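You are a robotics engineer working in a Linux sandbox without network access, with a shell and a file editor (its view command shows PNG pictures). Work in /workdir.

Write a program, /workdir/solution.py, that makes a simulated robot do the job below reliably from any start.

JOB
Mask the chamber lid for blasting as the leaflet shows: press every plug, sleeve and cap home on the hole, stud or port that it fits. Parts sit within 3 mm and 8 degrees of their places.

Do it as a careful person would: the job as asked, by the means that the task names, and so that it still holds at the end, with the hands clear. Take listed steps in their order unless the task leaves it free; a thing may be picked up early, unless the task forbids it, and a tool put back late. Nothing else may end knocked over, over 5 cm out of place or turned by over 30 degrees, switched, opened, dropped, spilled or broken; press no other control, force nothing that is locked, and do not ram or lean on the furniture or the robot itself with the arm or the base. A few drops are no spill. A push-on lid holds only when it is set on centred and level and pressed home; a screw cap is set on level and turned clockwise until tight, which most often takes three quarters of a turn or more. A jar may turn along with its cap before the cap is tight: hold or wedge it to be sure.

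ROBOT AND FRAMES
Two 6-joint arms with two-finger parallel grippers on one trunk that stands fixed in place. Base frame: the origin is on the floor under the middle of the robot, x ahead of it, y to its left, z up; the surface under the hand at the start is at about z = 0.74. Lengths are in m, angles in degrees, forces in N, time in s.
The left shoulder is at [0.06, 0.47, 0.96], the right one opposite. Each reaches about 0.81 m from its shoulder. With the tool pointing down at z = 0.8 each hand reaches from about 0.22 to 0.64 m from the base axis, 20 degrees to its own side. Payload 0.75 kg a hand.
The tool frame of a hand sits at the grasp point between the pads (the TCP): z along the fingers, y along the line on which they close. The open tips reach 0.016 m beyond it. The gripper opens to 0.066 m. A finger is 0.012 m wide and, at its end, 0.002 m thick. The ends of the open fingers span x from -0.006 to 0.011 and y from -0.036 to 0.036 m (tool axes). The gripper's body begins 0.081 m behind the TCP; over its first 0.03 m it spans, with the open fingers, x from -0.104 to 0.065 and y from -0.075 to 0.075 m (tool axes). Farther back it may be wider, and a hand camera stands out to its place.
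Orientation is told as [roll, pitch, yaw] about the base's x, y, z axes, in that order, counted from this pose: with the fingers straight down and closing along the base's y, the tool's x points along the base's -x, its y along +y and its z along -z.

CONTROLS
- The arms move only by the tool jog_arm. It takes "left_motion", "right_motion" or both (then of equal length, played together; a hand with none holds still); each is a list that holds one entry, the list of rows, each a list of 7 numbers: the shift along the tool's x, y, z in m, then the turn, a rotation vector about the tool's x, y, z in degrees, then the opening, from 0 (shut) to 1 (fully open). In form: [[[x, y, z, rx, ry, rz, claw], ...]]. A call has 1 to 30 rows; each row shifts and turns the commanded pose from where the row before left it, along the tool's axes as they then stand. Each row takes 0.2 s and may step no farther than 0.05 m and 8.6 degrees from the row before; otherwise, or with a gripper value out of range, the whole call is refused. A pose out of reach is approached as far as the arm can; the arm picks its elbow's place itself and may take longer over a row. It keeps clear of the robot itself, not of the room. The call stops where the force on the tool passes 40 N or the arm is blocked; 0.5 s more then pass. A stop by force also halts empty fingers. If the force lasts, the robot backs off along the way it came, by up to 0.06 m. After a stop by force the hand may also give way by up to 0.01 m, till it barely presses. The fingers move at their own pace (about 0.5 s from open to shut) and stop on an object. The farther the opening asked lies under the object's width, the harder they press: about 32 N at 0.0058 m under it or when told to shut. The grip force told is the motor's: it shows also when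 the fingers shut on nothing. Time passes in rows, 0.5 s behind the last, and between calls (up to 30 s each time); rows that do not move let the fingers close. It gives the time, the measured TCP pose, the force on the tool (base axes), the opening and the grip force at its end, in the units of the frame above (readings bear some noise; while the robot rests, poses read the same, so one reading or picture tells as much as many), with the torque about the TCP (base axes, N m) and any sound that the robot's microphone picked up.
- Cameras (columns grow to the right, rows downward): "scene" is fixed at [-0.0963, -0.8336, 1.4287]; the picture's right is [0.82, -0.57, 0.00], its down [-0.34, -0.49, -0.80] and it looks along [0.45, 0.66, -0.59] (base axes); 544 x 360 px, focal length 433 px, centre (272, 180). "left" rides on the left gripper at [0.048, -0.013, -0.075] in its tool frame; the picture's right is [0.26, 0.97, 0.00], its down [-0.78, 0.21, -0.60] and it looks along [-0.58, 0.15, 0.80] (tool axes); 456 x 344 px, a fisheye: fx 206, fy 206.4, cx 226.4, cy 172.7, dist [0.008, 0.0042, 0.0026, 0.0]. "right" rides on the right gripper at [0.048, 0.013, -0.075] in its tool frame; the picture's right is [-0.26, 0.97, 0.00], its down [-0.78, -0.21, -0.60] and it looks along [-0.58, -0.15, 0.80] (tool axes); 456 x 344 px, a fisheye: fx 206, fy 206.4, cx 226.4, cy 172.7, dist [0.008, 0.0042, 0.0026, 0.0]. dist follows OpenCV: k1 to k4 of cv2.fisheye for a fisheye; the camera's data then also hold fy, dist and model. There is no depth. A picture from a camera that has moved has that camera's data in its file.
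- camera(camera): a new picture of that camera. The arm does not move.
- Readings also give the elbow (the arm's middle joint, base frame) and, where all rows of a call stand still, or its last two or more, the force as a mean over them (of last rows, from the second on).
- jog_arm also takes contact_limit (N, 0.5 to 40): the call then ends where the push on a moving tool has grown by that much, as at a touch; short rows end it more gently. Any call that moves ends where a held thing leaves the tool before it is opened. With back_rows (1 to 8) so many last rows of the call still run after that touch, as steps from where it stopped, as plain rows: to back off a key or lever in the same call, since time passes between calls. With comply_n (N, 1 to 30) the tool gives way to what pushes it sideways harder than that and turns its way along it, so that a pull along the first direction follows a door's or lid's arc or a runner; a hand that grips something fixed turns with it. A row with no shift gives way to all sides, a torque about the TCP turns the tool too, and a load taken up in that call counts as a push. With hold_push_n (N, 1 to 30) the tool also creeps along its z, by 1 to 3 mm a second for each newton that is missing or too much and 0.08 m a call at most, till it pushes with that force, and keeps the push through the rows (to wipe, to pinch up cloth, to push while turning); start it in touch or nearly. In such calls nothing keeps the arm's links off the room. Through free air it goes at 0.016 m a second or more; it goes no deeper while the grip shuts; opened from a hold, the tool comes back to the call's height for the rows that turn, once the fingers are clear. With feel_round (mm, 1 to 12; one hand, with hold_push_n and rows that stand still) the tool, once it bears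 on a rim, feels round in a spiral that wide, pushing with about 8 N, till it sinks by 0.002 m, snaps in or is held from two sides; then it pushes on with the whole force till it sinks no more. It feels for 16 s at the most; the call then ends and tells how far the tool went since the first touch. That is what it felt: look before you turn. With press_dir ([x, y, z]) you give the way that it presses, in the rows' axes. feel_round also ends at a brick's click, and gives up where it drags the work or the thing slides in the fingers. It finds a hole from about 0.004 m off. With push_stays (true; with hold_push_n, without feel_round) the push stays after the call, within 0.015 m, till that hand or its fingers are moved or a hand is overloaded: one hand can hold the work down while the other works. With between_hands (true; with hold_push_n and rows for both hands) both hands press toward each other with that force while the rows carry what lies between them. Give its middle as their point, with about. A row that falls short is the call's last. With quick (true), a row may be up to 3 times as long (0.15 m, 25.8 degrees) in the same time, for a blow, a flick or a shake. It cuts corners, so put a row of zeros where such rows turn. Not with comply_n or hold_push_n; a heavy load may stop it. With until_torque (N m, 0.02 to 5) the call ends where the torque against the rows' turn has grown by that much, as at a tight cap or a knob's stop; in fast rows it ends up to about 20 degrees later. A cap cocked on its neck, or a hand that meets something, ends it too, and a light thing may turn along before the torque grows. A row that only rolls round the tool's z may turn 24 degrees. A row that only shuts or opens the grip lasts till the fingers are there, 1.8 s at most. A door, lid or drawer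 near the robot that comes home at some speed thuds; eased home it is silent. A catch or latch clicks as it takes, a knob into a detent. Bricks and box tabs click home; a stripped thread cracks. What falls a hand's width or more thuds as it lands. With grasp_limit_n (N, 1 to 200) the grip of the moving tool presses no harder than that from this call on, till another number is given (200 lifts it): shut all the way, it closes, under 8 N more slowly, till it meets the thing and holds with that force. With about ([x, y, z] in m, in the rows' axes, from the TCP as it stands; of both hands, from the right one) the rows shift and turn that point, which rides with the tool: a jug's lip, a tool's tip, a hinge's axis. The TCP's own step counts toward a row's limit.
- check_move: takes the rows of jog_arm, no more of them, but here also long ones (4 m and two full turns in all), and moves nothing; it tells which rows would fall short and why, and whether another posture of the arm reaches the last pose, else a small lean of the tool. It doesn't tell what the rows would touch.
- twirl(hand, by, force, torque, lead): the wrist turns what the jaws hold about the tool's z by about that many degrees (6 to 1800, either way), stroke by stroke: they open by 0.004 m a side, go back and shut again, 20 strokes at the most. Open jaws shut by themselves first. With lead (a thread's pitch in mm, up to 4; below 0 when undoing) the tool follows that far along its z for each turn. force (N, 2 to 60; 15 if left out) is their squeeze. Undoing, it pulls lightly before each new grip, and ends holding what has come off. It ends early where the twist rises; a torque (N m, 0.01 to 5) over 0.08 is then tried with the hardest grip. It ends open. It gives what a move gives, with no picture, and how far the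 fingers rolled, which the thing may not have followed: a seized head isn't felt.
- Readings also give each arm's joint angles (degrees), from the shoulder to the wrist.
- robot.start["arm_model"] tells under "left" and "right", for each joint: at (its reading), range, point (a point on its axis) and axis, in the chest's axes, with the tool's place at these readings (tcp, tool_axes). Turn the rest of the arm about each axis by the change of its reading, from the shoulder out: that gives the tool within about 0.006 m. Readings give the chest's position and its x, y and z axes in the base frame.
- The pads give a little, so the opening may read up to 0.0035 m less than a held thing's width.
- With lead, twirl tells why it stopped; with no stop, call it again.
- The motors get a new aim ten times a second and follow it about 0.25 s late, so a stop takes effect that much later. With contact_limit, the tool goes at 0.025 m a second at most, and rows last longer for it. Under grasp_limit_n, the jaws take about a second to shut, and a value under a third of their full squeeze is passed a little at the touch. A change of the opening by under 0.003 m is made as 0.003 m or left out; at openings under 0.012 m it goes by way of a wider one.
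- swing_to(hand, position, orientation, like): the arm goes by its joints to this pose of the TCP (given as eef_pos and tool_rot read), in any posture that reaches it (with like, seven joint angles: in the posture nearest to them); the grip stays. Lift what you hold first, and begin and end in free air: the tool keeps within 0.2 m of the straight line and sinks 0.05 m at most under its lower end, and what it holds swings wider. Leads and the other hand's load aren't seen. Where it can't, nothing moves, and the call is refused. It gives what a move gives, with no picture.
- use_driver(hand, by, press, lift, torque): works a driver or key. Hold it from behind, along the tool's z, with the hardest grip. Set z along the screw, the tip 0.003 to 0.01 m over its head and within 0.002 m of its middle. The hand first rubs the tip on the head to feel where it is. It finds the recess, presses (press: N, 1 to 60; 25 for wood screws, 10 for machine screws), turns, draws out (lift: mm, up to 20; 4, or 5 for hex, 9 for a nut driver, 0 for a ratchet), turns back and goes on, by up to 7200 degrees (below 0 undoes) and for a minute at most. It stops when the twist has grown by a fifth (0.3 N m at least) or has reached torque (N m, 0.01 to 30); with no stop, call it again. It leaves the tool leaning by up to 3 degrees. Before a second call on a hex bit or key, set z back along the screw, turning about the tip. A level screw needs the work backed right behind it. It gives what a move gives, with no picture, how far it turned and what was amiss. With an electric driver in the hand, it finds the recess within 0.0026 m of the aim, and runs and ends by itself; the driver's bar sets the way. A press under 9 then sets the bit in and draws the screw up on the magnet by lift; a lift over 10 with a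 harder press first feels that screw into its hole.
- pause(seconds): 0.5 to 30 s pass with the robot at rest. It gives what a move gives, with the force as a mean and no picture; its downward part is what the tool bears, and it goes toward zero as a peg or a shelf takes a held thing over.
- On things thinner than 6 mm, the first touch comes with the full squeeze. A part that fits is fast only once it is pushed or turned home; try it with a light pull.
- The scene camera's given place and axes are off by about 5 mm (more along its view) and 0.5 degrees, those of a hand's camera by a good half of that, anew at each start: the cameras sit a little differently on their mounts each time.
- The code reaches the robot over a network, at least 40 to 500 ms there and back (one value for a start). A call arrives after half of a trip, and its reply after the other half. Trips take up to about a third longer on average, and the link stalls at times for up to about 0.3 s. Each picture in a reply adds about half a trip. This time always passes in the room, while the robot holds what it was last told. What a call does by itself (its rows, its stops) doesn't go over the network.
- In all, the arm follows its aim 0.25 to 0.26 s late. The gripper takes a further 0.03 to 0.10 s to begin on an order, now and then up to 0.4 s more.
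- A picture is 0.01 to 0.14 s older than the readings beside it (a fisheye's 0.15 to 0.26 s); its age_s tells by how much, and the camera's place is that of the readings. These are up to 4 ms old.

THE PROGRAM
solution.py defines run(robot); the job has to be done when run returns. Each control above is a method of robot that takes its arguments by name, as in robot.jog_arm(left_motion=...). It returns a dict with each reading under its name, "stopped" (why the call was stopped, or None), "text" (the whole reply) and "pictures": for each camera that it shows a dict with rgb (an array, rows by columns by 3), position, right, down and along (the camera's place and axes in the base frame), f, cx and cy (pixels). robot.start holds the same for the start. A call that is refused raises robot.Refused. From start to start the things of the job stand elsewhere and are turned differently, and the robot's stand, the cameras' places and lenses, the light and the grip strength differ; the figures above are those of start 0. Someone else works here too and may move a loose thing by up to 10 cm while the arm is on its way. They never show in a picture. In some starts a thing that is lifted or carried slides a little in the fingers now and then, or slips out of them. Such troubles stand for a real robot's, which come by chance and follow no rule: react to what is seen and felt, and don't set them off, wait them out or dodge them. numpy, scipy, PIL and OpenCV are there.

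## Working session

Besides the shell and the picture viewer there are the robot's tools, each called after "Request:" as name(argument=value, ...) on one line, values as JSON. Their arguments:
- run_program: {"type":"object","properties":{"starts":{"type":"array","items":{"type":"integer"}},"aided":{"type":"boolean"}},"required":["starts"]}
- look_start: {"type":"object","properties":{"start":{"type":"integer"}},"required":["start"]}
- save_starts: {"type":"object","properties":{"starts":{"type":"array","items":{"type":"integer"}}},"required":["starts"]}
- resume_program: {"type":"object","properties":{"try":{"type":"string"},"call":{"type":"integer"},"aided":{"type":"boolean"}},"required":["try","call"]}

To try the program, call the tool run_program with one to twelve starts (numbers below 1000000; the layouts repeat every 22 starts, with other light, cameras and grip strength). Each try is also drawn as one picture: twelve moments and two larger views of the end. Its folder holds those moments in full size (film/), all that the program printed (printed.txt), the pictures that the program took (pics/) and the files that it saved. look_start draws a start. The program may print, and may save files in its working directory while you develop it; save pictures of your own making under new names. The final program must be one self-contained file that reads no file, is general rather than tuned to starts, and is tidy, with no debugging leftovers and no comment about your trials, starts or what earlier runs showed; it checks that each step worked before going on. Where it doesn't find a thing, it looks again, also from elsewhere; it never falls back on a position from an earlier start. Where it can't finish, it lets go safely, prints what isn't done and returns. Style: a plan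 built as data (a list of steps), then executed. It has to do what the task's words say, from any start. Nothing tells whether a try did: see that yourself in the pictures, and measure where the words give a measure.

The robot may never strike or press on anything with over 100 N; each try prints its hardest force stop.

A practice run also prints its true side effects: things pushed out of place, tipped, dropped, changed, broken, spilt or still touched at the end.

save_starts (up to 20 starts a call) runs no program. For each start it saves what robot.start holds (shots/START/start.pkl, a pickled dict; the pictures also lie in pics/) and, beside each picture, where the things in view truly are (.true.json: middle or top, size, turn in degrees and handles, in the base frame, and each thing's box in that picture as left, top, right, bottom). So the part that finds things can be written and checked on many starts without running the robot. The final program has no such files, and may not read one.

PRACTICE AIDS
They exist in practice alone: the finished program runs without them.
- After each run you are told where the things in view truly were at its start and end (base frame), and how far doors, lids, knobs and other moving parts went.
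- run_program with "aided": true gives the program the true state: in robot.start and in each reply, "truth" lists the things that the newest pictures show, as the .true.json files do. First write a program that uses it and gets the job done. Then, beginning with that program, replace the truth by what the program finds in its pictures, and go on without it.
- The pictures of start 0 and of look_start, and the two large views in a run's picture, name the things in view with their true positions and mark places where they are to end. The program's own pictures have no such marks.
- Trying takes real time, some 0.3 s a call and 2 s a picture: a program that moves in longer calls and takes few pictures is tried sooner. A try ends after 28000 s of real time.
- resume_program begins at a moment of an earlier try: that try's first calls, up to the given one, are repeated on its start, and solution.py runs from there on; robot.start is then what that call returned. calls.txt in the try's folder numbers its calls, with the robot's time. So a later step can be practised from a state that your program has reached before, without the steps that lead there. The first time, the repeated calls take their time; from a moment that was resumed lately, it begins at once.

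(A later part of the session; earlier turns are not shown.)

```bash
cd /workdir; sed -n '231,400p' runs/024_start17/say.txt | cut -c1-150; ls runs/024_start17; ls -la runs/024_start*/log.pkl; tail -1 runs/024_start*/say.txt; df -h . | tail -1
```

```text
  lined 763 [0.7, 0.1, 11.1] tilt 0 F [1, 2, -1] lean 32 lid [-0.2, -0.2, -0.1]
  enter 766 False [0.7, -0.5, 8.5] tilt 0 F [-1, 1, 7]
  held 769 0.84 tip [-0.3, 0.2, 0.3] turn [-0.5, -0.7, -0.3]
  held 771 0.84 tip [-0.3, -0.0, 0.2] turn [0.1, 0.1, 0.1]
  held 773 0.64 tip [-0.3, -0.1, 0.2] turn [0.2, 0.1, 0.2]
  lined 779 [0.0, 0.4, 11.6] tilt 0 F [0, 1, 0] lean 33 lid [0.1, -0.1, 0.0]
  enter 782 False [0.7, -0.3, 7.9] tilt 0 F [1, 0, 8]
  held 785 0.84 tip [-0.1, 0.2, -0.2] turn [-0.7, -0.3, -0.5]
  !! TROUBLE 785 insert the slot plug does not go in at the slot
  recover 785
  put_aside 785
  put_down 785
  review 791
 route 793 [-149.9, 79.3] 2.6 ['r b-35 l25 w25>seat'] 0s
  refit 796 1.0 [-0.6, -0.1, -0.7] 0
  refit 798 0.97 [-0.2, 0.0, -0.6] 0
  took 802 24.8
  held 803 1.00 tip [-0.5, -0.0, 1.5] turn [-0.8, -0.3, 0.6]
  held 805 0.91 tip [-0.3, 0.2, -0.4] turn [0.2, -0.7, -0.1]
  held 807 0.92 tip [0.3, 0.4, -1.1] turn [-0.3, 1.0, 0.2]
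  lined 810 [-0.1, 0.2, 11.3] tilt 0 F [0, 2, 0] lean 34 lid [-0.0, -0.0, 0.0]
  enter 813 False [-0.2, -0.2, 6.6] tilt 0 F [0, 3, 6]
  held 816 1.00 tip [-0.2, -0.1, 0.4] turn [0.4, -0.0, -0.3]
  held 818 0.88 tip [-0.2, 0.2, -0.6] turn [-0.2, -0.5, 0.1]
  held 820 0.89 tip [0.5, 0.3, -1.4] turn [-0.6, 1.7, 0.4]
  lined 822 [0.1, -0.0, 11.4] tilt 0 F [0, -1, -1] lean 34 lid [-0.1, 0.2, 0.3]
  enter 825 False [0.8, 2.0, 8.8] tilt 1 F [0, -1, 6]
  held 828 1.00 tip [-0.0, -0.1, -0.0] turn [0.2, -0.0, -0.1]
  held 830 0.89 tip [-0.1, 0.2, -0.6] turn [-0.2, -0.3, 0.1]
  held 832 0.92 tip [0.5, 0.4, -1.5] turn [-0.7, 1.0, 0.5]
  lined 839 [0.4, -1.2, 10.2] tilt 1 F [1, 2, -3] lean 34 lid [0.1, -0.0, 0.0]
  enter 843 True [0.4, -0.1, 6.1] tilt 0 F [-7, -5, 11]
  press 848 SNAP [0.0, -0.6, -0.2] tilt 0 F [3, 3, 17]
== left upright port 851 t 2123.1
 route 851 [-154.9, -387.5] 2.5 ['r b-15 l15 w47>seat'] 0s
  refit 854 0.97 [0.1, 0.0, -2.4] 3
  refit 856 0.98 [0.0, 0.1, -0.2] 4
  took 860 45.9
  held 861 1.00 tip [-0.5, -0.5, 0.6] turn [1.0, -0.4, -0.3]
  held 863 0.94 tip [0.2, -0.0, -0.4] turn [-1.8, -0.8, 0.5]
  held 865 0.84 tip [-0.4, -0.1, 0.6] turn [-1.1, -3.5, 0.2]
  lined 872 [-1.3, 0.8, 10.1] tilt 1 F [-6, 0, 0] lean 13 lid [-0.1, 0.2, -0.0]
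  enter 875 True [0.2, -0.5, 1.4] tilt 0 F [1, 0, 2]
  press 879 SNAP [0.0, -0.3, -1.0] tilt 0 F [5, -1, 17]
== right upright port 882 t 2187.1
 route 882 [60.2, 206.4] 4.3 ['l b-45 l44 w47>seat'] 0s
  refit 885 0.91 [-0.4, 0.4, -1.8] -2
  refit 887 0.8 [-0.0, -0.0, 0.1] -2
  took 892 45.9
  held 893 0.75 tip [-0.3, 0.2, 0.9] turn [0.2, -1.1, -0.2]
  held 895 0.60 tip [-0.4, 0.1, 1.1] turn [0.4, -1.3, -0.4]
  held 897 0.56 tip [-0.3, 0.0, 0.2] turn [0.4, -1.7, -0.4]
  !! TROUBLE 898 measure_load a wide cap does not show well in the hand
  recover 898
  put_aside 898
  put_down 898
  review 904
 route 906 [-9.1, 339.7] 4.4 ['l b-45 l44 w47>seat'] 0s
  refit 908 0.7 [-0.5, 0.3, -1.5] -3
  refit 910 0.6 [0.1, 0.2, 0.1] 2
  took 914 45.9
  held 915 0.56 tip [-0.6, 0.2, 0.9] turn [0.5, -0.9, -0.5]
  held 917 0.55 tip [-0.4, 0.4, 1.6] turn [0.3, 0.1, -0.3]
  held 919 0.90 tip [-0.5, 0.3, 0.9] turn [0.3, -0.6, -0.3]
  held 921 0.96 tip [-0.0, -0.0, 0.4] turn [0.2, 0.3, -0.2]
  held 923 0.85 tip [-0.3, 0.4, 1.7] turn [-0.0, -1.1, -0.0]
  lined 930 [-0.3, -0.8, 9.6] tilt 1 F [8, 0, -3] lean 45 lid [-0.0, 0.0, -0.0]
  enter 933 False [-0.2, 0.5, 5.1] tilt 0 F [-1, 0, 8]
  held 936 0.61 tip [0.0, 0.2, -0.9] turn [-0.1, -2.9, 0.1]
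  held 938 0.61 tip [0.1, 0.1, -0.8] turn [0.2, -2.8, -0.2]
  held 940 0.64 tip [0.0, 0.1, -0.9] turn [0.1, -2.9, -0.1]
  held 942 0.79 tip [-0.5, -0.1, 2.0] turn [-0.4, -0.5, 0.3]
  held 944 0.81 tip [-0.5, -0.1, 1.6] turn [-0.0, -0.3, 0.0]
  lined 951 [-0.6, 0.2, 7.7] tilt 1 F [12, 2, -2] lean 42 lid [-0.0, 0.0, 0.0]
  enter 954 False [-0.4, -0.0, 5.5] tilt 0 F [-8, 0, 8]
   STOPPED 955 insert stopped in row 4 (left hand): the force on the tool passed its limit at 40 N (the readings are from after the stop); the command
  held 958 0.64 tip [-0.9, -0.0, 2.2] turn [-0.4, -2.3, 0.4]
  held 960 0.62 tip [-1.0, -0.0, 2.3] turn [-0.5, -2.3, 0.4]
  held 962 0.55 tip [-0.8, 0.0, 1.1] turn [-0.8, -2.8, 0.7]
  !! TROUBLE 963 measure_load a wide cap does not show well in the hand
  recover 963
  put_aside 963
  put_down 963
  review 969
 route 971 [-9.6, 337.8] 4.4 ['l b-45 l44 w47>seat'] 0s
 fetch 971 red [-9.6, 337.8]
  rough 0.0 left lean 0 slope 0 open 57
  refit 973 1.0 [-1.3, 0.5, -1.1] -1
  refit 975 0.74 [0.5, -0.0, 0.1] -3
  took 979 45.9
  put_aside 979
  put_down 979
  review 985
 route 987 [-8.7, 339.9] 4.4 ['l b-45 l44 w47>seat'] 0s
  refit 989 0.95 [-0.0, -0.8, -1.2] 2
  refit 991 0.78 [0.2, 0.1, -0.2] 0
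  took 995 45.9
  held 996 0.71 tip [-0.6, 0.1, 0.3] turn [0.3, -1.4, -0.3]
  held 998 0.64 tip [-0.0, 0.3, -0.7] turn [0.8, -1.0, -0.8]
  held 1000 0.65 tip [-0.0, 0.2, -0.7] turn [0.8, -0.9, -0.8]
  held 1002 0.95 tip [-0.3, -0.0, 1.5] turn [-0.1, 0.4, 0.1]
  held 1004 0.88 tip [-0.4, 0.1, 1.9] turn [-0.1, -0.2, 0.1]
  lined 1009 [-0.5, -0.4, 9.8] tilt 0 F [-8, 1, 0] lean 43 lid [-0.0, 0.0, -0.0]
  enter 1013 True [0.6, 0.2, 1.9] tilt 0 F [-12, 2, 3]
  press 1016 SNAP [-0.4, 0.8, 0.4] tilt 0 F [-4, 1, 16]
== left slanted port 1019 t 2479.1
 route 1019 [-43.7, 225.8] 2.4 ['l b0 l0 w37>seat'] 0s
  refit 1021 1.0 [0.2, 0.4, -0.2] 3
  refit 1023 0.98 [0.0, 0.1, -0.5] 2
  took 1028 36.0
  held 1029 0.98 tip [-0.2, 0.1, 0.7] turn [-0.0, -0.4, 0.0]
  held 1032 0.97 tip [-0.3, 0.2, 0.4] turn [-0.3, -2.2, 0.0]
  held 1034 0.98 tip [-0.2, 0.2, 0.2] turn [-0.6, -0.4, -0.0]
  lined 1038 [0.6, -0.0, 9.0] tilt 0 F [1, -3, 0] lean 27 lid [0.2, 0.4, 0.0]
  enter 1041 True [-0.2, 0.5, 1.1] tilt 0 F [2, -1, 6]
  press 1045 SNAP [-0.3, -0.0, 0.4] tilt 0 F [-1, 1, 17]
== right slanted port 1048 t 2541.9
 route 1048 [-8.7, -205.6] 2.1 ['r b-15 l14 w37>seat'] 0s
  refit 1052 1.0 [0.3, -0.1, -3.6] -2
  refit 1054 0.99 [-0.3, 0.3, -1.0] 0
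  took 1058 35.7
  held 1059 0.97 tip [-0.0, -0.3, 0.6] turn [0.8, -1.9, -0.2]
  held 1062 0.81 tip [-0.4, 0.0, 0.8] turn [-0.3, -1.9, 0.0]
  held 1064 0.73 tip [-0.5, 0.1, 1.4] turn [2.1, -13.8, -0.7]
  lined 1066 [0.3, 0.3, 9.1] tilt 0 F [1, 0, -2] lean 14 lid [-0.1, -0.1, 0.4]
  enter 1067 True [-0.1, 0.4, 2.0] tilt 0 F [-2, 1, 4]
  press 1071 SNAP [-0.3, 0.1, -0.4] tilt 0 F [0, 1, 19]
END 1075 t 2611.2 cpu 156 unfilled []
calls.txt
film
film.png
log.pkl
pics
printed.txt
say.txt
solution.py
worlds.pkl
-rw-r--r-- 1 agent agent 127643726 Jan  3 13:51 runs/024_start13/log.pkl
-rw-r--r-- 1 agent agent 127563650 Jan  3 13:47 runs/024_start17/log.pkl
-rw-r--r-- 1 agent agent 244484279 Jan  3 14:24 runs/024_start20/log.pkl
/dev/vda        252G  3.3G   78G   5% /tail: option used in invalid context -- 1
```

```bash
cd /workdir; grep -v -E "^  (held|refit|bore)" runs/024_start13/say.txt | cut -c1-130 | awk '/== slot/{p=1} {print}' | head -190
```

```text
survey 55 [4, 3, 2, 1, 2, 2] 2 1 2053
  gather 55
== rear left corner hole 55 t 128.2
 route 55 [171.3, 247.8] 4.4 ['l b-60 l35 w12>seat'] 1s
  took 64 10.5
  lined 76 [0.7, -0.2, 13.1] tilt 1 F [-1, 2, -2] lean 60 lid [0.5, 0.5, 0.5]
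  enter 79 True [-0.4, 1.0, 6.0] tilt 0 F [-3, -4, 7]
  press 82 SNAP [-0.6, 0.4, 1.1] tilt 1 F [1, 2, 12]
== rear right corner hole 85 t 193.0
 route 85 [-105.2, -27.7] 5.2 ['r b50 l45 w12>seat'] 1s
  took 94 10.5
  lined 106 [-0.3, 0.3, 12.6] tilt 1 F [-1, 2, 0] lean 47 lid [-0.4, -0.0, -0.2]
  enter 108 True [-1.9, -0.2, 4.1] tilt 1 F [5, -5, 6]
  press 112 SNAP [-1.8, -0.2, -1.7] tilt 0 F [-3, 4, 16]
== front left corner hole 115 t 253.8
 route 115 [-32.8, 207.7] 5.2 ['l b-60 l35 w12>seat'] 1s
  took 128 10.5
  lined 139 [0.6, 0.0, 13.5] tilt 0 F [0, -2, -1] lean 61 lid [-0.6, -0.1, -0.4]
  enter 142 False [1.7, -0.9, 11.5] tilt 1 F [-1, 1, 10]
  lined 150 [0.1, -0.1, 13.0] tilt 0 F [1, 2, 1] lean 60 lid [-0.3, -0.0, -0.4]
  enter 153 True [-0.9, -0.6, 5.8] tilt 1 F [-1, 6, 8]
  press 157 SNAP [-0.8, -0.2, 0.5] tilt 1 F [0, -2, 17]
== front right corner hole 160 t 340.5
 route 160 [96.2, 73.1] 9.3 ['l b-95 l9 w12>bench', 'l b-60 l35 w12>seat'] 2s
  took 168 10.5
  put_down 171
 route 177 [102.2, 339.9] 4.2 ['l b-60 l35 w12>seat'] 1s
  took 185 10.5
  lined 195 [-0.0, 0.0, 13.2] tilt 0 F [1, 2, 0] lean 61 lid [0.6, 0.0, -0.9]
  enter 198 True [2.4, 0.2, 5.8] tilt 1 F [-6, -4, 7]
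  press 202 SNAP [0.6, 0.2, 0.3] tilt 1 F [2, 3, 14]
== middle front hole 205 t 418.4
 route 205 [9.5, -214.2] 4.9 ['r b55 l40 w16>seat'] 1s
  took 215 14.6
  lined 229 [0.1, 0.0, 13.1] tilt 1 F [-1, -1, -2] lean 51 lid [-0.3, 0.1, 0.3]
  enter 231 True [-2.1, -1.2, 6.5] tilt 1 F [2, 0, 5]
  press 234 SNAP [-0.9, -0.9, -0.4] tilt 0 F [-8, -1, 8]
== left front hole 237 t 481.1
 route 237 [68.8, -192.3] 6.3 ['r b-100 l4 w16>bench', 'r b-50 l45 w16>seat'] 1s
  took 246 14.6
  put_down 247
 route 253 [30.3, -429.7] 3.8 ['r b-50 l45 w16>seat'] 0s
  took 260 14.6
  lined 270 [-0.5, 0.4, 13.4] tilt 1 F [-1, 0, 0] lean 51 lid [-0.3, 0.2, 0.1]
  enter 273 False [0.8, 0.8, 9.5] tilt 0 F [-3, -1, 9]
  lined 284 [-0.0, -0.3, 12.4] tilt 0 F [1, 0, -2] lean 51 lid [-0.2, 0.2, 0.1]
  enter 287 False [0.9, 0.9, 9.1] tilt 1 F [0, -1, 8]
  lined 298 [-0.0, -0.5, 12.9] tilt 0 F [-2, -2, 0] lean 52 lid [-0.2, 0.2, -0.1]
  enter 301 True [2.9, 0.2, 6.9] tilt 1 F [1, 0, 5]
   REACH 310 press right hand out of reach, approached as far as the arm can: row 1 (row 1: the arm would meet the robot's body; s
  press 311 NO SNAP [-1.8, -0.1, -4.0] tilt 1 F [-3, -3, 4]
 route 314 [-48.2, 52.2] 2.0 ['l b0 l0 w16>seat'] 1s
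  took 324 14.6
  lined 334 [-0.3, 0.4, 12.3] tilt 0 F [1, -2, -2] lean 8 lid [0.1, -0.2, -0.3]
  enter 336 True [0.3, -0.0, 4.2] tilt 0 F [-1, 2, 8]
  press 341 SNAP [0.2, 0.0, -2.0] tilt 0 F [1, -2, 17]
== right front hole 344 t 676.1
 route 344 [-89.0, -145.7] 6.2 ['r b55 l41 w16>seat'] 1s
  took 357 14.3
   REACH 361 line_up right hand out of reach, approached as far as the arm can: row 29 (row 29: the arm would meet the robot's bod
  !! TROUBLE 362 line_up the hand did not get there
  recover 362
  put_aside 362
  put_down 362
  review 369
 route 371 [28.9, -432.6] 3.8 ['r b-55 l41 w16>seat'] 0s
  took 379 14.6
  lined 387 [0.2, -0.4, 12.7] tilt 0 F [0, -1, 0] lean 53 lid [-0.2, 0.2, -0.4]
  enter 391 True [0.3, 0.6, 6.1] tilt 1 F [-5, -8, 8]
  press 396 SNAP [-0.5, 0.3, -0.7] tilt 1 F [3, 5, 18]
== left stud 399 t 791.5
  check_ends 399
  check_ends 410
 route 412 [-70.4, 396.6] 3.6 ['l b-45 l44 w14>seat'] 1s
  took 425 13.0
  lined 435 [-0.6, 0.5, 24.0] tilt 1 F [-1, 2, -1] lean 44 lid [0.0, 0.0, -0.2]
  enter 437 True [0.7, -0.1, 1.7] tilt 0 F [0, 2, 3]
  press 441 SNAP [0.6, 0.0, 0.5] tilt 0 F [0, -1, 16]
== right stud 444 t 887.0
 route 444 [-146.9, 31.3] 4.4 ['l b-65 l25 w14>seat'] 1s
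  took 454 13.0
  !! TROUBLE 455 line_up the sleeve sits awkwardly in the hand
  recover 455
  put_aside 455
  put_down 455
  review 461
  check_ends 463
 route 465 [95.9, 347.6] 3.6 ['l b-55 l35 w14>seat'] 0s
  took 478 12.7
  lined 489 [0.7, 0.5, 25.2] tilt 1 F [-1, 1, 0] lean 52 lid [0.2, 0.4, -0.2]
  enter 492 True [0.1, -1.1, 4.1] tilt 1 F [-8, 7, 7]
  press 495 SNAP [-0.2, -0.2, 0.0] tilt 0 F [2, -2, 12]
== slot 498 t 980.8
 route 498 [-12.9, -257.3] 4.1 ['r b-60 l44 w25>seat'] 0s
  took 506 24.8
  lined 513 [0.3, -0.1, 10.3] tilt 0 F [1, 2, 1] lean 61 lid [-0.0, 0.0, 0.0]
  enter 516 False [0.9, 0.2, 7.1] tilt 1 F [-1, -1, 9]
  lined 525 [0.1, 0.0, 12.5] tilt 0 F [0, 0, 2] lean 64 lid [0.0, 0.0, 0.0]
  enter 528 False [0.2, 1.5, 6.5] tilt 0 F [-2, -4, 8]
  !! TROUBLE 532 line_up the slot plug sits awkwardly in the hand
  recover 532
  put_aside 532
  put_down 532
  review 538
 route 540 [-0.5, -219.0] 4.3 ['r b-60 l46 w25>seat'] 0s
  took 547 24.8
  lined 559 [0.7, -0.1, 12.5] tilt 1 F [-1, -3, 0] lean 61 lid [-0.0, 0.0, 0.0]
  enter 562 False [0.7, 1.9, 9.0] tilt 1 F [0, 2, 10]
  lined 578 [0.6, -0.1, 13.3] tilt 1 F [-1, -6, 1] lean 60 lid [-0.0, 0.0, 0.0]
  enter 581 False [2.0, 2.1, 9.2] tilt 1 F [1, 3, 8]
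  lined 592 [-0.0, 0.4, 11.1] tilt 1 F [0, 2, -1] lean 60 lid [-0.0, 0.0, 0.0]
  enter 595 False [-0.3, 0.6, 7.0] tilt 1 F [1, 1, 9]
  !! TROUBLE 599 insert the slot plug does not go in at the slot
  recover 599
  put_aside 599
  put_down 599
  review 605
 route 607 [0.4, -217.1] 4.3 ['r b-60 l46 w25>seat'] 0s
 fetch 607 orange [0.4, -217.1]
  rough 1.0 right lean 0 slope 0 open 53
  took 615 42.9
  put_aside 615
  put_down 615
  review 621
 route 623 [0.7, -221.1] 4.4 ['r b-60 l45 w25>seat'] 0s
  took 633 24.8
  lined 644 [0.7, 0.3, 11.2] tilt 0 F [0, 3, -2] lean 62 lid [-0.0, 0.0, 0.0]
  enter 647 False [1.2, 1.9, 9.1] tilt 1 F [0, 3, 6]
  lined 662 [0.3, -0.1, 11.9] tilt 1 F [-1, -6, 1] lean 64 lid [0.0, 0.0, -0.0]
  enter 665 False [-0.3, 1.3, 7.0] tilt 0 F [1, -2, 7]
  lined 679 [0.2, 0.1, 12.2] tilt 0 F [1, -3, 1] lean 65 lid [0.0, 0.0, 0.0]
  enter 682 False [-0.4, 1.5, 7.2] tilt 1 F [-1, -5, 8]
  !! TROUBLE 686 insert the slot plug does not go in at the slot
  recover 686
  put_aside 686
  put_down 686
  review 692
 route 694 [-0.6, -221.4] 4.3 ['r b-60 l45 w25>seat'] 0s
  took 701 24.8
  lined 714 [-0.4, 0.1, 11.3] tilt 1 F [0, -2, 1] lean 61 lid [0.0, 0.0, 0.0]
  enter 717 False [-0.7, 1.4, 7.1] tilt 1 F [4, 0, 7]
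  lined 727 [-0.0, 0.1, 11.4] tilt 0 F [-1, -3, 1] lean 61 lid [-0.0, 0.0, 0.0]
  enter 730 False [-0.7, 1.1, 7.4] tilt 1 F [1, 1, 8]
  lined 746 [0.2, -0.4, 11.7] tilt 1 F [-1, -2, 0] lean 62 lid [0.0, 0.0, -0.0]
  enter 749 False [-0.3, 0.3, 7.3] tilt 1 F [-1, 3, 6]
  !! TROUBLE 752 insert the slot plug does not go in at the slot
  recover 752
  put_aside 752
  put_down 752
  review 758
 route 760 [-1.2, -219.8] 4.3 ['r b-60 l46 w25>seat'] 0s
 fetch 760 orange [-1.2, -219.8]
  rough 1.0 right lean 0 slope 0 open 53
  took 768 42.9
  put_aside 768
  put_down 768
  review 774
 route 776 [0.3, -220.0] 4.3 ['r b-60 l46 w25>seat'] 0s
  took 785 24.8
  lined 797 [0.6, 0.0, 11.6] tilt 0 F [0, 0, -1] lean 60 lid [0.0, 0.0, 0.0]
  enter 800 False [0.5, -0.0, 7.5] tilt 0 F [0, 0, 7]
  lined 813 [-0.4, 0.1, 11.2] tilt 0 F [-2, -3, 0] lean 63 lid [-0.0, 0.0, 0.0]
  enter 816 False [-0.7, 0.9, 7.0] tilt 0 F [-3, 0, 8]
  lined 827 [0.0, -0.5, 11.3] tilt 0 F [0, -1, 0] lean 63 lid [0.0, 0.0, 0.0]
  enter 830 False [-0.2, 1.0, 6.7] tilt 0 F [0, 5, 6]
  !! TROUBLE 834 insert the slot plug does not go in at the slot
  recover 834
  put_aside 834
  put_down 834
  review 840
 route 842 [-0.6, -221.4] 4.3 ['r b-60 l45 w25>seat'] 0s
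  took 850 24.8
  !! TROUBLE 854 line_up the hand did not get down to the slot
  recover 854
  put_aside 854
  put_down 854
  review 860
 route 862 [-0.3, -220.3] 4.4 ['r b-60 l46 w25>seat'] 0s
 fetch 862 orange [-0.3, -220.3]
  rough 1.0 right lean 0 slope 0 open 53
  took 873 42.9
  put_aside 873
  put_down 873
  review 879
 route 881 [1.6, -218.1] 4.3 ['r b-60 l46 w25>seat'] 0s
  took 890 24.8
  lined 900 [0.5, 0.3, 12.4] tilt 0 F [-1, -4, 1] lean 60 lid [0.0, 0.0, 0.0]
  enter 903 False [1.3, 2.1, 9.4] tilt 1 F [1, -1, 8]
  lined 914 [-0.4, -0.2, 10.6] tilt 0 F [0, -1, -1] lean 61 lid [0.0, 0.0, 0.0]
  enter 917 False [-0.9, 1.3, 7.6] tilt 1 F [0, 0, 8]
```

```bash
cd /workdir; awk '/^ route 881/{p=1} p{print}' runs/024_start13/say.txt | grep -v -E "^  (refit|bore)" | cut -c1-170 | head -90
```

```text
 route 881 [1.6, -218.1] 4.3 ['r b-60 l46 w25>seat'] 0s
  took 890 24.8
  held 891 0.96 tip [-0.1, -0.1, -0.3] turn [0.3, 0.9, -0.5]
  held 894 0.89 tip [-0.8, -0.3, 1.8] turn [0.2, -1.1, -0.3]
  held 896 0.79 tip [-0.6, -0.2, 1.5] turn [0.1, -1.4, -0.2]
  lined 900 [0.5, 0.3, 12.4] tilt 0 F [-1, -4, 1] lean 60 lid [0.0, 0.0, 0.0]
  enter 903 False [1.3, 2.1, 9.4] tilt 1 F [1, -1, 8]
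  held 907 0.94 tip [-0.0, 0.1, 0.0] turn [-0.0, 0.0, 0.1]
  held 910 0.83 tip [-0.7, -0.2, 1.7] turn [0.1, -1.0, -0.3]
  held 912 0.78 tip [-0.8, -0.3, 1.7] turn [0.2, -1.4, -0.3]
  lined 914 [-0.4, -0.2, 10.6] tilt 0 F [0, -1, -1] lean 61 lid [0.0, 0.0, 0.0]
  enter 917 False [-0.9, 1.3, 7.6] tilt 1 F [0, 0, 8]
  held 921 0.92 tip [-0.0, 0.0, 0.1] turn [-0.1, 0.1, 0.1]
  held 924 0.83 tip [-0.7, -0.2, 1.6] turn [0.1, -1.0, -0.2]
  held 926 0.75 tip [-0.5, -0.3, 1.3] turn [0.2, -1.7, -0.4]
  lined 933 [0.7, -0.7, 10.1] tilt 0 F [1, 3, -2] lean 60 lid [0.0, 0.0, 0.0]
  enter 936 False [1.4, 0.2, 9.4] tilt 0 F [0, 1, 8]
  held 940 0.93 tip [-0.0, 0.1, 0.0] turn [-0.1, 0.1, 0.1]
  !! TROUBLE 940 insert the slot plug does not go in at the slot
  recover 940
  put_aside 940
  put_down 940
  review 946
 route 948 [-0.6, -223.2] 4.3 ['r b-60 l45 w25>seat'] 0s
  took 956 24.8
  held 957 0.93 tip [0.2, -0.1, -0.0] turn [0.2, 1.9, -0.3]
  held 960 0.80 tip [-0.5, -0.2, 1.4] turn [0.1, -1.2, -0.1]
  held 962 0.76 tip [-0.8, -0.3, 1.8] turn [0.3, -1.9, -0.5]
  lined 966 [-0.3, 0.3, 12.3] tilt 0 F [-1, -5, 1] lean 61 lid [0.0, 0.0, -0.0]
  enter 969 False [-0.6, -0.0, 6.9] tilt 0 F [1, 4, 7]
  held 973 0.95 tip [0.1, 0.1, -0.2] turn [-0.0, -0.1, 0.1]
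  held 976 0.75 tip [-0.6, -0.2, 1.5] turn [0.1, -1.1, -0.1]
  held 978 0.74 tip [-0.5, -0.2, 1.2] turn [0.4, -2.2, -0.7]
  lined 979 [0.4, -0.1, 12.1] tilt 0 F [-2, -5, 1] lean 61 lid [0.0, 0.0, 0.0]
  enter 982 False [-0.3, 0.2, 6.9] tilt 0 F [1, -3, 9]
  held 986 0.96 tip [0.1, 0.0, -0.2] turn [-0.0, 0.5, 0.0]
  held 989 0.81 tip [-0.6, -0.3, 1.5] turn [0.1, -1.0, -0.2]
  held 991 0.78 tip [-0.5, -0.2, 1.2] turn [0.1, -1.8, -0.3]
  lined 998 [0.9, -0.7, 11.2] tilt 0 F [0, 1, -1] lean 62 lid [0.0, 0.0, 0.0]
  enter 1001 False [1.3, 1.7, 9.3] tilt 1 F [-1, 4, 8]
  held 1005 0.94 tip [0.0, 0.0, -0.1] turn [-0.1, 0.0, 0.1]
  !! TROUBLE 1005 insert the slot plug does not go in at the slot
  recover 1005
  put_aside 1005
  put_down 1005
  review 1011
 route 1013 [0.2, -220.5] 4.3 ['r b-60 l46 w25>seat'] 0s
 fetch 1013 orange [0.2, -220.5]
  rough 1.0 right lean 0 slope 0 open 53
  took 1020 42.9
  put_aside 1020
  put_down 1020
  review 1026
 route 1028 [-0.6, -218.7] 4.3 ['r b-60 l45 w25>seat'] 0s
  took 1038 24.8
  held 1039 0.88 tip [0.6, -0.3, -1.0] turn [0.5, 0.2, -0.9]
  held 1042 0.75 tip [-0.8, -0.2, 1.8] turn [0.2, -1.8, -0.5]
  held 1044 0.76 tip [-1.0, -0.2, 2.2] turn [0.1, -1.8, -0.2]
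  lined 1051 [0.5, -0.9, 10.0] tilt 1 F [1, 3, -3] lean 60 lid [0.0, 0.0, 0.0]
  enter 1054 False [1.2, 1.5, 9.4] tilt 1 F [-1, -2, 8]
  held 1058 0.91 tip [0.0, 0.0, -0.1] turn [0.0, -0.3, -0.0]
  held 1061 0.74 tip [-0.9, -0.3, 2.1] turn [0.3, -1.8, -0.5]
  held 1063 0.75 tip [-1.0, -0.4, 2.2] turn [0.2, -1.1, -0.4]
  lined 1067 [-0.1, -0.2, 9.7] tilt 0 F [-7, 1, 1] lean 59 lid [0.0, 0.0, 0.0]
  enter 1070 False [-0.3, -0.1, 7.8] tilt 0 F [0, 2, 6]
  held 1074 0.95 tip [0.3, -0.0, -0.2] turn [0.0, 1.9, 0.0]
  held 1077 0.84 tip [-0.7, -0.2, 1.6] turn [0.1, -1.2, -0.3]
  held 1079 0.81 tip [-1.0, -0.5, 1.9] turn [0.2, -2.4, -0.5]
  lined 1086 [0.9, 0.6, 11.6] tilt 0 F [1, 3, 0] lean 61 lid [0.0, 0.0, 0.0]
  enter 1089 False [-0.1, 1.2, 7.2] tilt 1 F [0, 2, 6]
  held 1093 0.95 tip [0.4, -0.0, -0.7] turn [0.1, 1.7, -0.2]
  !! TROUBLE 1093 insert the slot plug does not go in at the slot
  recover 1093
  put_aside 1093
  put_down 1093
  review 1099
 route 1101 [0.5, -219.8] 4.3 ['r b-60 l45 w25>seat'] 0s
  took 1108 24.8
  held 1109 0.92 tip [0.1, -0.2, -0.4] turn [0.4, 1.5, -0.8]
  held 1112 0.83 tip [-0.5, -0.2, 1.4] turn [0.0, -1.2, -0.1]
  held 1114 0.81 tip [-1.0, -0.3, 2.0] turn [0.1, -2.3, -0.3]
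  lined 1115 [-0.4, 0.0, 11.1] tilt 0 F [-1, -1, 0] lean 61 lid [0.0, 0.0, -0.0]
  enter 1118 False [-0.5, 0.8, 7.4] tilt 0 F [0, -3, 9]
  held 1122 0.93 tip [0.0, 0.1, -0.1] turn [-0.1, -0.2, 0.3]
  held 1125 0.80 tip [-0.7, -0.2, 1.7] turn [0.1, -0.9, -0.2]
  held 1127 0.87 tip [-0.9, -0.4, 2.0] turn [0.2, -1.7, -0.4]
  lined 1132 [-0.2, -0.3, 10.3] tilt 0 F [1, 5, -2] lean 61 lid [0.0, 0.0, 0.0]
  enter 1135 False [-0.6, 1.1, 7.5] tilt 1 F [1, -2, 7]
  held 1139 0.92 tip [-0.0, 0.1, -0.0] turn [-0.1, -0.0, 0.2]
  held 1142 0.81 tip [-0.6, -0.2, 1.5] turn [0.1, -1.0, -0.2]
```

```bash
cd /workdir; cut -c1-130 runs/024_start20/say.txt | grep -v -E "^  (refit|bore)" | head -150
```

```text
survey 54 [4, 3, 2, 1, 2, 2] 2 1 2048
  gather 54
== rear left corner hole 54 t 130.8
 route 54 [-43.5, 380.8] 4.8 ['l b-60 l35 w12>seat'] 1s
  took 64 10.3
  held 65 1.00 tip [-0.0, -0.1, 0.1] turn [-0.0, 1.2, 0.0]
  held 67 0.93 tip [-0.5, 0.1, 0.9] turn [-0.0, -1.0, 0.1]
  held 69 1.00 tip [-1.1, 0.4, 1.3] turn [-0.2, -1.2, 0.3]
  lined 76 [0.9, -0.2, 13.4] tilt 0 F [0, -1, -1] lean 61 lid [-0.7, 0.5, -0.1]
  enter 80 True [2.8, -0.4, 5.3] tilt 1 F [-3, -6, 5]
  press 89 NO SNAP [2.5, -1.3, 1.8] tilt 2 F [-3, 0, 32]
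 route 92 [53.6, 104.4] 3.7 ['l b-25 l24 w12>seat'] 1s
  took 99 10.6
  held 100 0.47 tip [-20.9, 1.8, -5.0] turn [-3.4, -51.8, 1.6]
   STOPPED 101 measure_load stopped in row 6 (left hand): the held thing left the tool; the commanded pose is now the measured one
  !! TROUBLE 102 measure_load the hand did not get there
  recover 102
  review 102
 route 102 [-116.5, 40.5] 6.5 ['l b-65 l30 w12>seat'] 1s
  took 114 10.6
  held 115 1.00 tip [0.4, 0.2, 0.1] turn [-0.2, -2.5, 0.4]
  held 117 0.98 tip [-0.4, 0.0, 0.6] turn [-0.0, -0.7, 0.1]
  held 119 0.70 tip [-0.1, -0.0, 0.3] turn [0.1, 0.6, -0.2]
  lined 126 [1.0, 6.4, 25.4] tilt 1 F [0, 3, 13] lean 63 lid [-0.4, 0.3, 0.2]
  enter 129 False [3.0, 6.9, 24.9] tilt 2 F [-2, -2, 8]
  held 132 1.00 tip [-0.1, -0.1, -0.0] turn [0.0, -0.5, -0.0]
  held 134 0.62 tip [0.4, 0.4, -0.4] turn [-0.4, 3.1, 0.7]
  held 136 0.38 tip [-0.6, 0.1, 0.3] turn [0.2, 1.5, -0.3]
  lined 143 [3.5, 3.5, 25.5] tilt 1 F [-7, -6, 17] lean 63 lid [-0.2, 0.3, -0.2]
  enter 146 False [4.4, 4.7, 25.3] tilt 2 F [-3, 1, 9]
  held 149 0.95 tip [-0.5, 0.2, -3.7] turn [-0.1, 2.8, 0.2]
  held 151 0.51 tip [-0.2, 0.1, 0.3] turn [-0.1, -0.3, 0.2]
  held 153 0.49 tip [3.0, 3.8, 14.7] turn [-0.9, -18.2, 2.5]
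  lined 160 [-0.1, 1.2, 13.5] tilt 1 F [2, 3, 0] lean 64 lid [-0.1, 0.2, 0.1]
  enter 163 False [-0.5, 3.8, 12.9] tilt 1 F [1, 1, 8]
  held 166 0.87 tip [-0.3, 0.2, -1.8] turn [-0.3, -1.7, 0.7]
  !! TROUBLE 166 insert the small plug does not go in at the rear left corner hole
  recover 166
  put_aside 166
  put_down 166
  review 172
 route 174 [-169.3, -9.9] 5.0 ['l b-60 l34 w12>seat'] 0s
  took 181 10.6
  held 182 1.00 tip [0.3, 0.2, -0.0] turn [-0.0, 1.0, 0.1]
  held 184 0.95 tip [-0.5, 0.1, 0.7] turn [0.1, -1.3, -0.1]
  held 186 0.54 tip [0.5, -0.2, -0.6] turn [0.3, 3.2, -0.6]
  lined 193 [1.3, -0.6, 13.8] tilt 1 F [0, 0, 0] lean 61 lid [-0.1, 0.3, -0.0]
  enter 196 True [0.4, 0.2, 5.8] tilt 0 F [-6, -5, 7]
  press 199 SNAP [0.1, -0.7, 1.0] tilt 1 F [3, 3, 14]
== rear right corner hole 202 t 419.8
 route 202 [-155.9, 371.7] 8.6 ['l b95 l1 w12>bench', 'r b-55 l40 w12>seat'] 1s
  took 209 10.6
  held 210 0.97 tip [-0.6, 0.0, 1.8] turn [-0.1, 3.6, 0.6]
  held 212 0.97 tip [-0.7, 0.1, 2.3] turn [-0.1, 5.0, 0.6]
  put_down 212
 route 218 [-169.9, 111.6] 4.7 ['r b-55 l40 w12>seat'] 0s
  took 231 10.6
  held 232 1.00 tip [-0.4, 0.5, 0.5] turn [-0.0, 0.8, 0.0]
  held 234 0.98 tip [-0.7, -0.1, 1.4] turn [0.2, -0.2, -0.3]
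  held 236 0.98 tip [-0.8, -0.4, 1.7] turn [0.2, -0.7, -0.3]
  lined 240 [0.7, -0.1, 13.8] tilt 1 F [-3, 4, 1] lean 55 lid [-0.3, -0.2, 0.2]
  enter 244 True [0.3, 0.3, 6.1] tilt 0 F [-10, 11, 7]
  press 249 SNAP [-1.3, 1.9, 1.4] tilt 1 F [2, -4, 21]
== front left corner hole 252 t 516.0
 route 252 [-102.8, -4.4] inf [] 1s
 fetch 252 green [-102.8, -4.4]
  rough 0.8 left lean 6 slope 0 open 25
  took 265 10.6
  put_aside 265
  put_down 265
  review 271
 route 273 [-168.8, 102.9] 5.0 ['l b-60 l35 w12>seat'] 0s
  took 281 10.6
  held 282 0.98 tip [0.2, 0.3, 0.1] turn [-0.1, 0.8, 0.2]
  held 284 0.98 tip [-0.6, -0.0, 1.1] turn [-0.0, -1.3, 0.1]
  held 286 0.88 tip [-1.6, 0.3, 2.7] turn [-0.2, -4.2, 0.3]
  lined 288 [0.3, 0.1, 14.4] tilt 0 F [-1, 1, 1] lean 56 lid [0.1, -0.2, -0.1]
  enter 292 True [2.4, -0.2, 6.8] tilt 1 F [-2, 4, 8]
  press 298 SNAP [1.0, 0.5, 0.6] tilt 1 F [1, -3, 23]
== front right corner hole 301 t 612.8
  search 301
  !! TROUBLE 339 search no loose small plug is to be seen
  recover 339
  search 339
 route 347 [108.2, 82.1] inf [] 1s
 fetch 347 green [108.2, 82.1]
  rough 10.1 left lean 42 slope -18 open 47
  !! TROUBLE 349 take a small plug is not as it was seen
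  recover 349
  review 349
  search 351
  !! TROUBLE 385 search no loose small plug is to be seen
  recover 385
  search 385
  !! TROUBLE 421 search no loose small plug is to be seen
  recover 421
  search 421
  !! TROUBLE 458 search no loose small plug is to be seen
  recover 458
  search 458
  !! TROUBLE 493 search no loose small plug is to be seen
  recover 493
  search 493
  !! TROUBLE 531 search no loose small plug is to be seen
  recover 531
  search 531
 route 540 [108.2, 82.0] inf [] 1s
 fetch 540 green [108.2, 82.0]
  rough 10.2 left lean 42 slope -18 open 47
  !! TROUBLE 542 take a small plug is not as it was seen
  recover 542
  review 542
  search 544
  !! TROUBLE 579 search no loose small plug is to be seen
  recover 579
  search 579
 route 588 [107.9, 82.7] inf [] 1s
 fetch 588 green [107.9, 82.7]
  rough 8.6 left lean 40 slope -12 open 47
  !! TROUBLE 590 take a small plug is not as it was seen
  recover 590
  review 590
  search 592
 route 600 [108.1, 82.5] inf [] 1s
 fetch 600 green [108.1, 82.5]
  rough 8.5 left lean 40 slope -12 open 47
  !! TROUBLE 602 take a small plug is not as it was seen
  recover 602
  review 602
  search 604
  !! TROUBLE 641 search no loose small plug is to be seen
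  recover 641
  search 641
 route 650 [108.3, 82.4] inf [] 1s
 fetch 650 green [108.3, 82.4]
  rough 8.9 left lean 37 slope 12 open 47
  !! TROUBLE 653 take a small plug is not as it was seen
  recover 653
  review 653
  search 655
  !! TROUBLE 692 search no loose small plug is to be seen
== middle front hole 692 t 1764.1
 route 692 [-178.9, -381.1] 3.8 ['r b-50 l45 w16>seat'] 0s
  took 699 14.5
  held 700 1.00 tip [-0.9, 0.4, 1.3] turn [-0.0, -0.5, 0.1]
  held 702 0.79 tip [-0.7, -0.5, 3.0] turn [0.2, 3.0, -0.3]
  held 704 0.87 tip [-0.4, -0.3, 1.2] turn [-0.1, 0.5, 0.1]
  lined 711 [-1.2, 0.6, 11.2] tilt 1 F [-1, -2, -2] lean 51 lid [-0.3, -0.0, -0.0]
  enter 714 True [2.6, -0.0, 6.1] tilt 1 F [2, 0, 4]
  press 723 NO SNAP [1.4, -0.9, 0.3] tilt 1 F [-1, -1, 33]
```

```bash
cd /workdir; awk '/^== middle front hole/{p=1} p{print}' runs/024_start20/say.txt | cut -c1-130 | grep -E "^==|press|enter|route|TROUB|STOP|HEARD" | head -90; awk '/^ route 1101/{p=1} p{print}' runs/024_start13/say.txt | grep -E "^==|press|enter|route|TROUB|STOP|HEARD|REACH" | cut -c1-200 | head -30
```

```text
== middle front hole 692 t 1764.1
 route 692 [-178.9, -381.1] 3.8 ['r b-50 l45 w16>seat'] 0s
  enter 714 True [2.6, -0.0, 6.1] tilt 1 F [2, 0, 4]
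  press 723 NO SNAP [1.4, -0.9, 0.3] tilt 1 F [-1, -1, 33]
 route 726 [-48.3, -0.1] 2.8 ['l b-30 l30 w16>seat'] 0s
   STOPPED 740 measure_load stopped in row 5 (left hand): the held thing left the tool; the commanded pose is now the measured one
  !! TROUBLE 741 measure_load the hand did not get there
 route 743 [-200.0, -218.4] 3.8 ['r b-55 l40 w16>seat'] 0s
  enter 770 False [9.4, 2.5, 30.2] tilt 3 F [0, 0, 7]
  !! TROUBLE 774 line_up the large plug sits awkwardly in the hand
 route 782 [30.6, -459.4] 3.8 ['r b-50 l45 w16>seat'] 0s
  enter 808 False [8.2, 4.8, 28.0] tilt 2 F [-2, -1, 12]
  enter 825 False [9.2, 3.6, 30.0] tilt 3 F [-2, -1, 9]
  enter 842 False [9.5, 6.4, 30.2] tilt 3 F [0, -1, 8]
  !! TROUBLE 846 insert the large plug does not go in at the middle front hole
 route 855 [-65.0, -449.6] 3.8 ['r b-50 l45 w16>seat'] 0s
  enter 880 False [8.7, 4.7, 29.4] tilt 2 F [1, 1, 10]
  !! TROUBLE 889 line_up the hand did not get down to the middle front hole
 route 898 [-174.8, 111.0] 4.3 ['r b-55 l40 w16>seat'] 0s
  enter 922 False [1.0, 8.3, 22.3] tilt 2 F [-2, -2, 10]
  !! TROUBLE 926 line_up the large plug sits awkwardly in the hand
 route 935 [-62.6, -452.7] 3.9 ['r b-55 l40 w16>seat'] 0s
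 route 952 [-169.8, 116.6] 4.0 ['r b-50 l44 w16>seat'] 0s
 route 969 [-59.8, -450.7] 3.8 ['r b-55 l40 w16>seat'] 0s
  enter 993 False [11.3, 3.5, 29.5] tilt 3 F [-1, -1, 9]
  enter 1011 False [5.7, 5.9, 21.1] tilt 2 F [-1, 0, 6]
  !! TROUBLE 1015 line_up the large plug sits awkwardly in the hand
 route 1023 [-174.4, 110.9] 4.0 ['r b-55 l39 w16>seat'] 0s
  enter 1051 False [11.5, 5.5, 29.7] tilt 3 F [1, 0, 10]
  !! TROUBLE 1054 line_up the large plug sits awkwardly in the hand
 route 1062 [-172.8, -7.9] 3.9 ['r b-55 l40 w16>seat'] 0s
  enter 1086 False [7.3, 5.1, 22.0] tilt 2 F [0, 1, 6]
  !! TROUBLE 1089 line_up the large plug sits awkwardly in the hand
 route 1098 [-56.7, -449.9] 3.9 ['r b-55 l41 w16>seat'] 0s
  enter 1126 False [13.1, 4.8, 28.8] tilt 3 F [0, -1, 9]
  !! TROUBLE 1137 line_up the hand did not get down to the middle front hole
 route 1146 [-171.7, 117.1] 3.9 ['r b-50 l45 w16>seat'] 0s
 route 1163 [-171.1, 110.6] 4.0 ['r b-50 l44 w16>seat'] 0s
  !! TROUBLE 1180 line_up the hand did not get down to the middle front hole
== left front hole 1180 t 2822.8
 route 1180 [-73.2, -446.6] inf [] 1s
 route 1196 [-61.0, -449.1] inf [] 1s
 route 1211 [-58.1, -447.8] inf [] 1s
 route 1227 [-59.1, -449.7] inf [] 1s
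 route 1243 [-58.9, -449.1] inf [] 1s
 route 1258 [-59.7, -450.2] inf [] 1s
 route 1276 [-58.5, -451.8] inf [] 1s
 route 1292 [-60.8, -450.2] inf [] 1s
 route 1308 [-62.1, -450.7] inf [] 1s
 route 1323 [-61.3, -451.0] inf [] 1s
 route 1339 [-59.6, -450.7] inf [] 1s
 route 1354 [-61.1, -450.1] inf [] 1s
 route 1372 [-60.8, -449.3] inf [] 1s
 route 1387 [-58.4, -448.9] inf [] 1s
== right front hole 1403 t 3268.8
 route 1403 [-60.3, -448.6] inf [] 1s
 route 1418 [-59.2, -450.4] inf [] 1s
 route 1434 [-58.7, -450.2] inf [] 1s
 route 1451 [-60.4, -450.7] inf [] 1s
 route 1468 [-56.4, -450.1] inf [] 1s
 route 1484 [-59.5, -448.8] inf [] 1s
 route 1499 [-59.3, -450.2] inf [] 1s
 route 1515 [-59.0, -449.5] inf [] 1s
 route 1530 [-60.2, -448.7] inf [] 1s
 route 1546 [-60.1, -452.2] inf [] 1s
 route 1561 [-60.1, -449.6] inf [] 1s
 route 1576 [-60.4, -451.0] inf [] 1s
 route 1592 [-58.6, -450.0] inf [] 1s
 route 1608 [-57.7, -449.2] inf [] 1s
== left stud 1623 t 3702.3
  !! TROUBLE 1637 check_ends a sleeve is not as it was seen
 route 1639 [-29.1, 248.8] 7.6 ['l b-90 l0 w14>bench', 'l b-55 l34 w14>seat'] 2s
 route 1654 [-170.2, 110.0] 3.9 ['l b-55 l34 w14>seat'] 0s
  enter 1680 True [2.1, -0.6, 6.3] tilt 1 F [-3, 5, 6]
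  press 1684 SNAP [2.3, -0.1, 0.1] tilt 1 F [1, -3, 18]
== right stud 1687 t 3837.4
 route 1687 [92.0, 397.4] 9.2 ['l b-90 l0 w14>bench', 'l b-60 l29 w14>seat'] 2s
 route 1705 [-170.6, 110.2] 4.0 ['l b-60 l29 w14>seat'] 0s
  enter 1729 False [1.4, -1.2, 21.5] tilt 0 F [-4, 0, 9]
  enter 1748 True [0.8, -0.2, 1.7] tilt 0 F [-8, -4, 5]
  press 1751 SNAP [0.3, -0.2, 0.7] tilt 1 F [1, 1, 16]
== slot 1754 t 3963.2
 route 1754 [-183.4, -120.0] 5.5 ['l b-60 l44 w25>seat'] 0s
  !! TROUBLE 1757 take a slot plug is not as it was seen
 route 1760 [-187.9, -125.7] 3.5 ['r b-50 l8 w25>seat'] 0s
  enter 1783 False [0.1, 0.0, 7.1] tilt 0 F [-2, 0, 7]
  enter 1800 False [0.2, -0.2, 6.7] tilt 1 F [3, 4, 8]
  enter 1812 False [0.3, -0.2, 6.6] tilt 1 F [0, 0, 7]
  !! TROUBLE 1815 insert the slot plug does not go in at the slot
 route 1823 [-170.2, -119.8] 3.5 ['r b-50 l9 w25>seat'] 0s
 route 1101 [0.5, -219.8] 4.3 ['r b-60 l45 w25>seat'] 0s
  enter 1118 False [-0.5, 0.8, 7.4] tilt 0 F [0, -3, 9]
  enter 1135 False [-0.6, 1.1, 7.5] tilt 1 F [1, -2, 7]
  enter 1152 False [-0.5, 0.9, 7.6] tilt 0 F [1, 6, 8]
  !! TROUBLE 1156 insert the slot plug does not go in at the slot
== left upright port 1156 t 2289.8
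 route 1156 [-136.7, 90.4] 2.1 ['l b0 l0 w47>seat'] 1s
  enter 1179 False [1.3, -0.4, 5.8] tilt 0 F [-1, 0, 7]
  enter 1196 False [-0.4, 1.0, 8.2] tilt 0 F [0, 0, 7]
  enter 1210 True [0.7, -0.7, 2.1] tilt 0 F [-8, 4, 3]
  press 1216 SNAP [-0.1, -0.4, -4.1] tilt 0 F [2, 0, 20]
== right upright port 1219 t 2396.8
 route 1219 [-161.5, -81.9] 2.5 ['l b-15 l15 w47>seat'] 0s
  enter 1239 True [0.2, -0.9, 2.0] tilt 0 F [-1, -2, 1]
  press 1242 SNAP [-0.2, -0.7, 0.1] tilt 0 F [1, -1, 16]
== left slanted port 1245 t 2441.9
 route 1245 [82.4, 233.7] 2.1 ['l b-15 l14 w37>seat'] 0s
  enter 1273 False [2.0, -0.4, 6.3] tilt 0 F [1, 1, 6]
  enter 1287 True [-0.7, -0.2, 2.2] tilt 0 F [1, 5, 7]
  press 1290 SNAP [-0.9, -0.0, 0.8] tilt 0 F [-1, -1, 12]
== right slanted port 1293 t 2528.9
 route 1293 [27.6, -323.4] 2.2 ['r b-5 l4 w37>seat'] 0s
   HEARD 1295 take heard: thud, thud
  enter 1312 True [-0.7, 0.2, 1.7] tilt 0 F [1, -4, 5]
  press 1317 SNAP [-0.9, -0.0, 0.2] tilt 0 F [-1, 2, 19]
```

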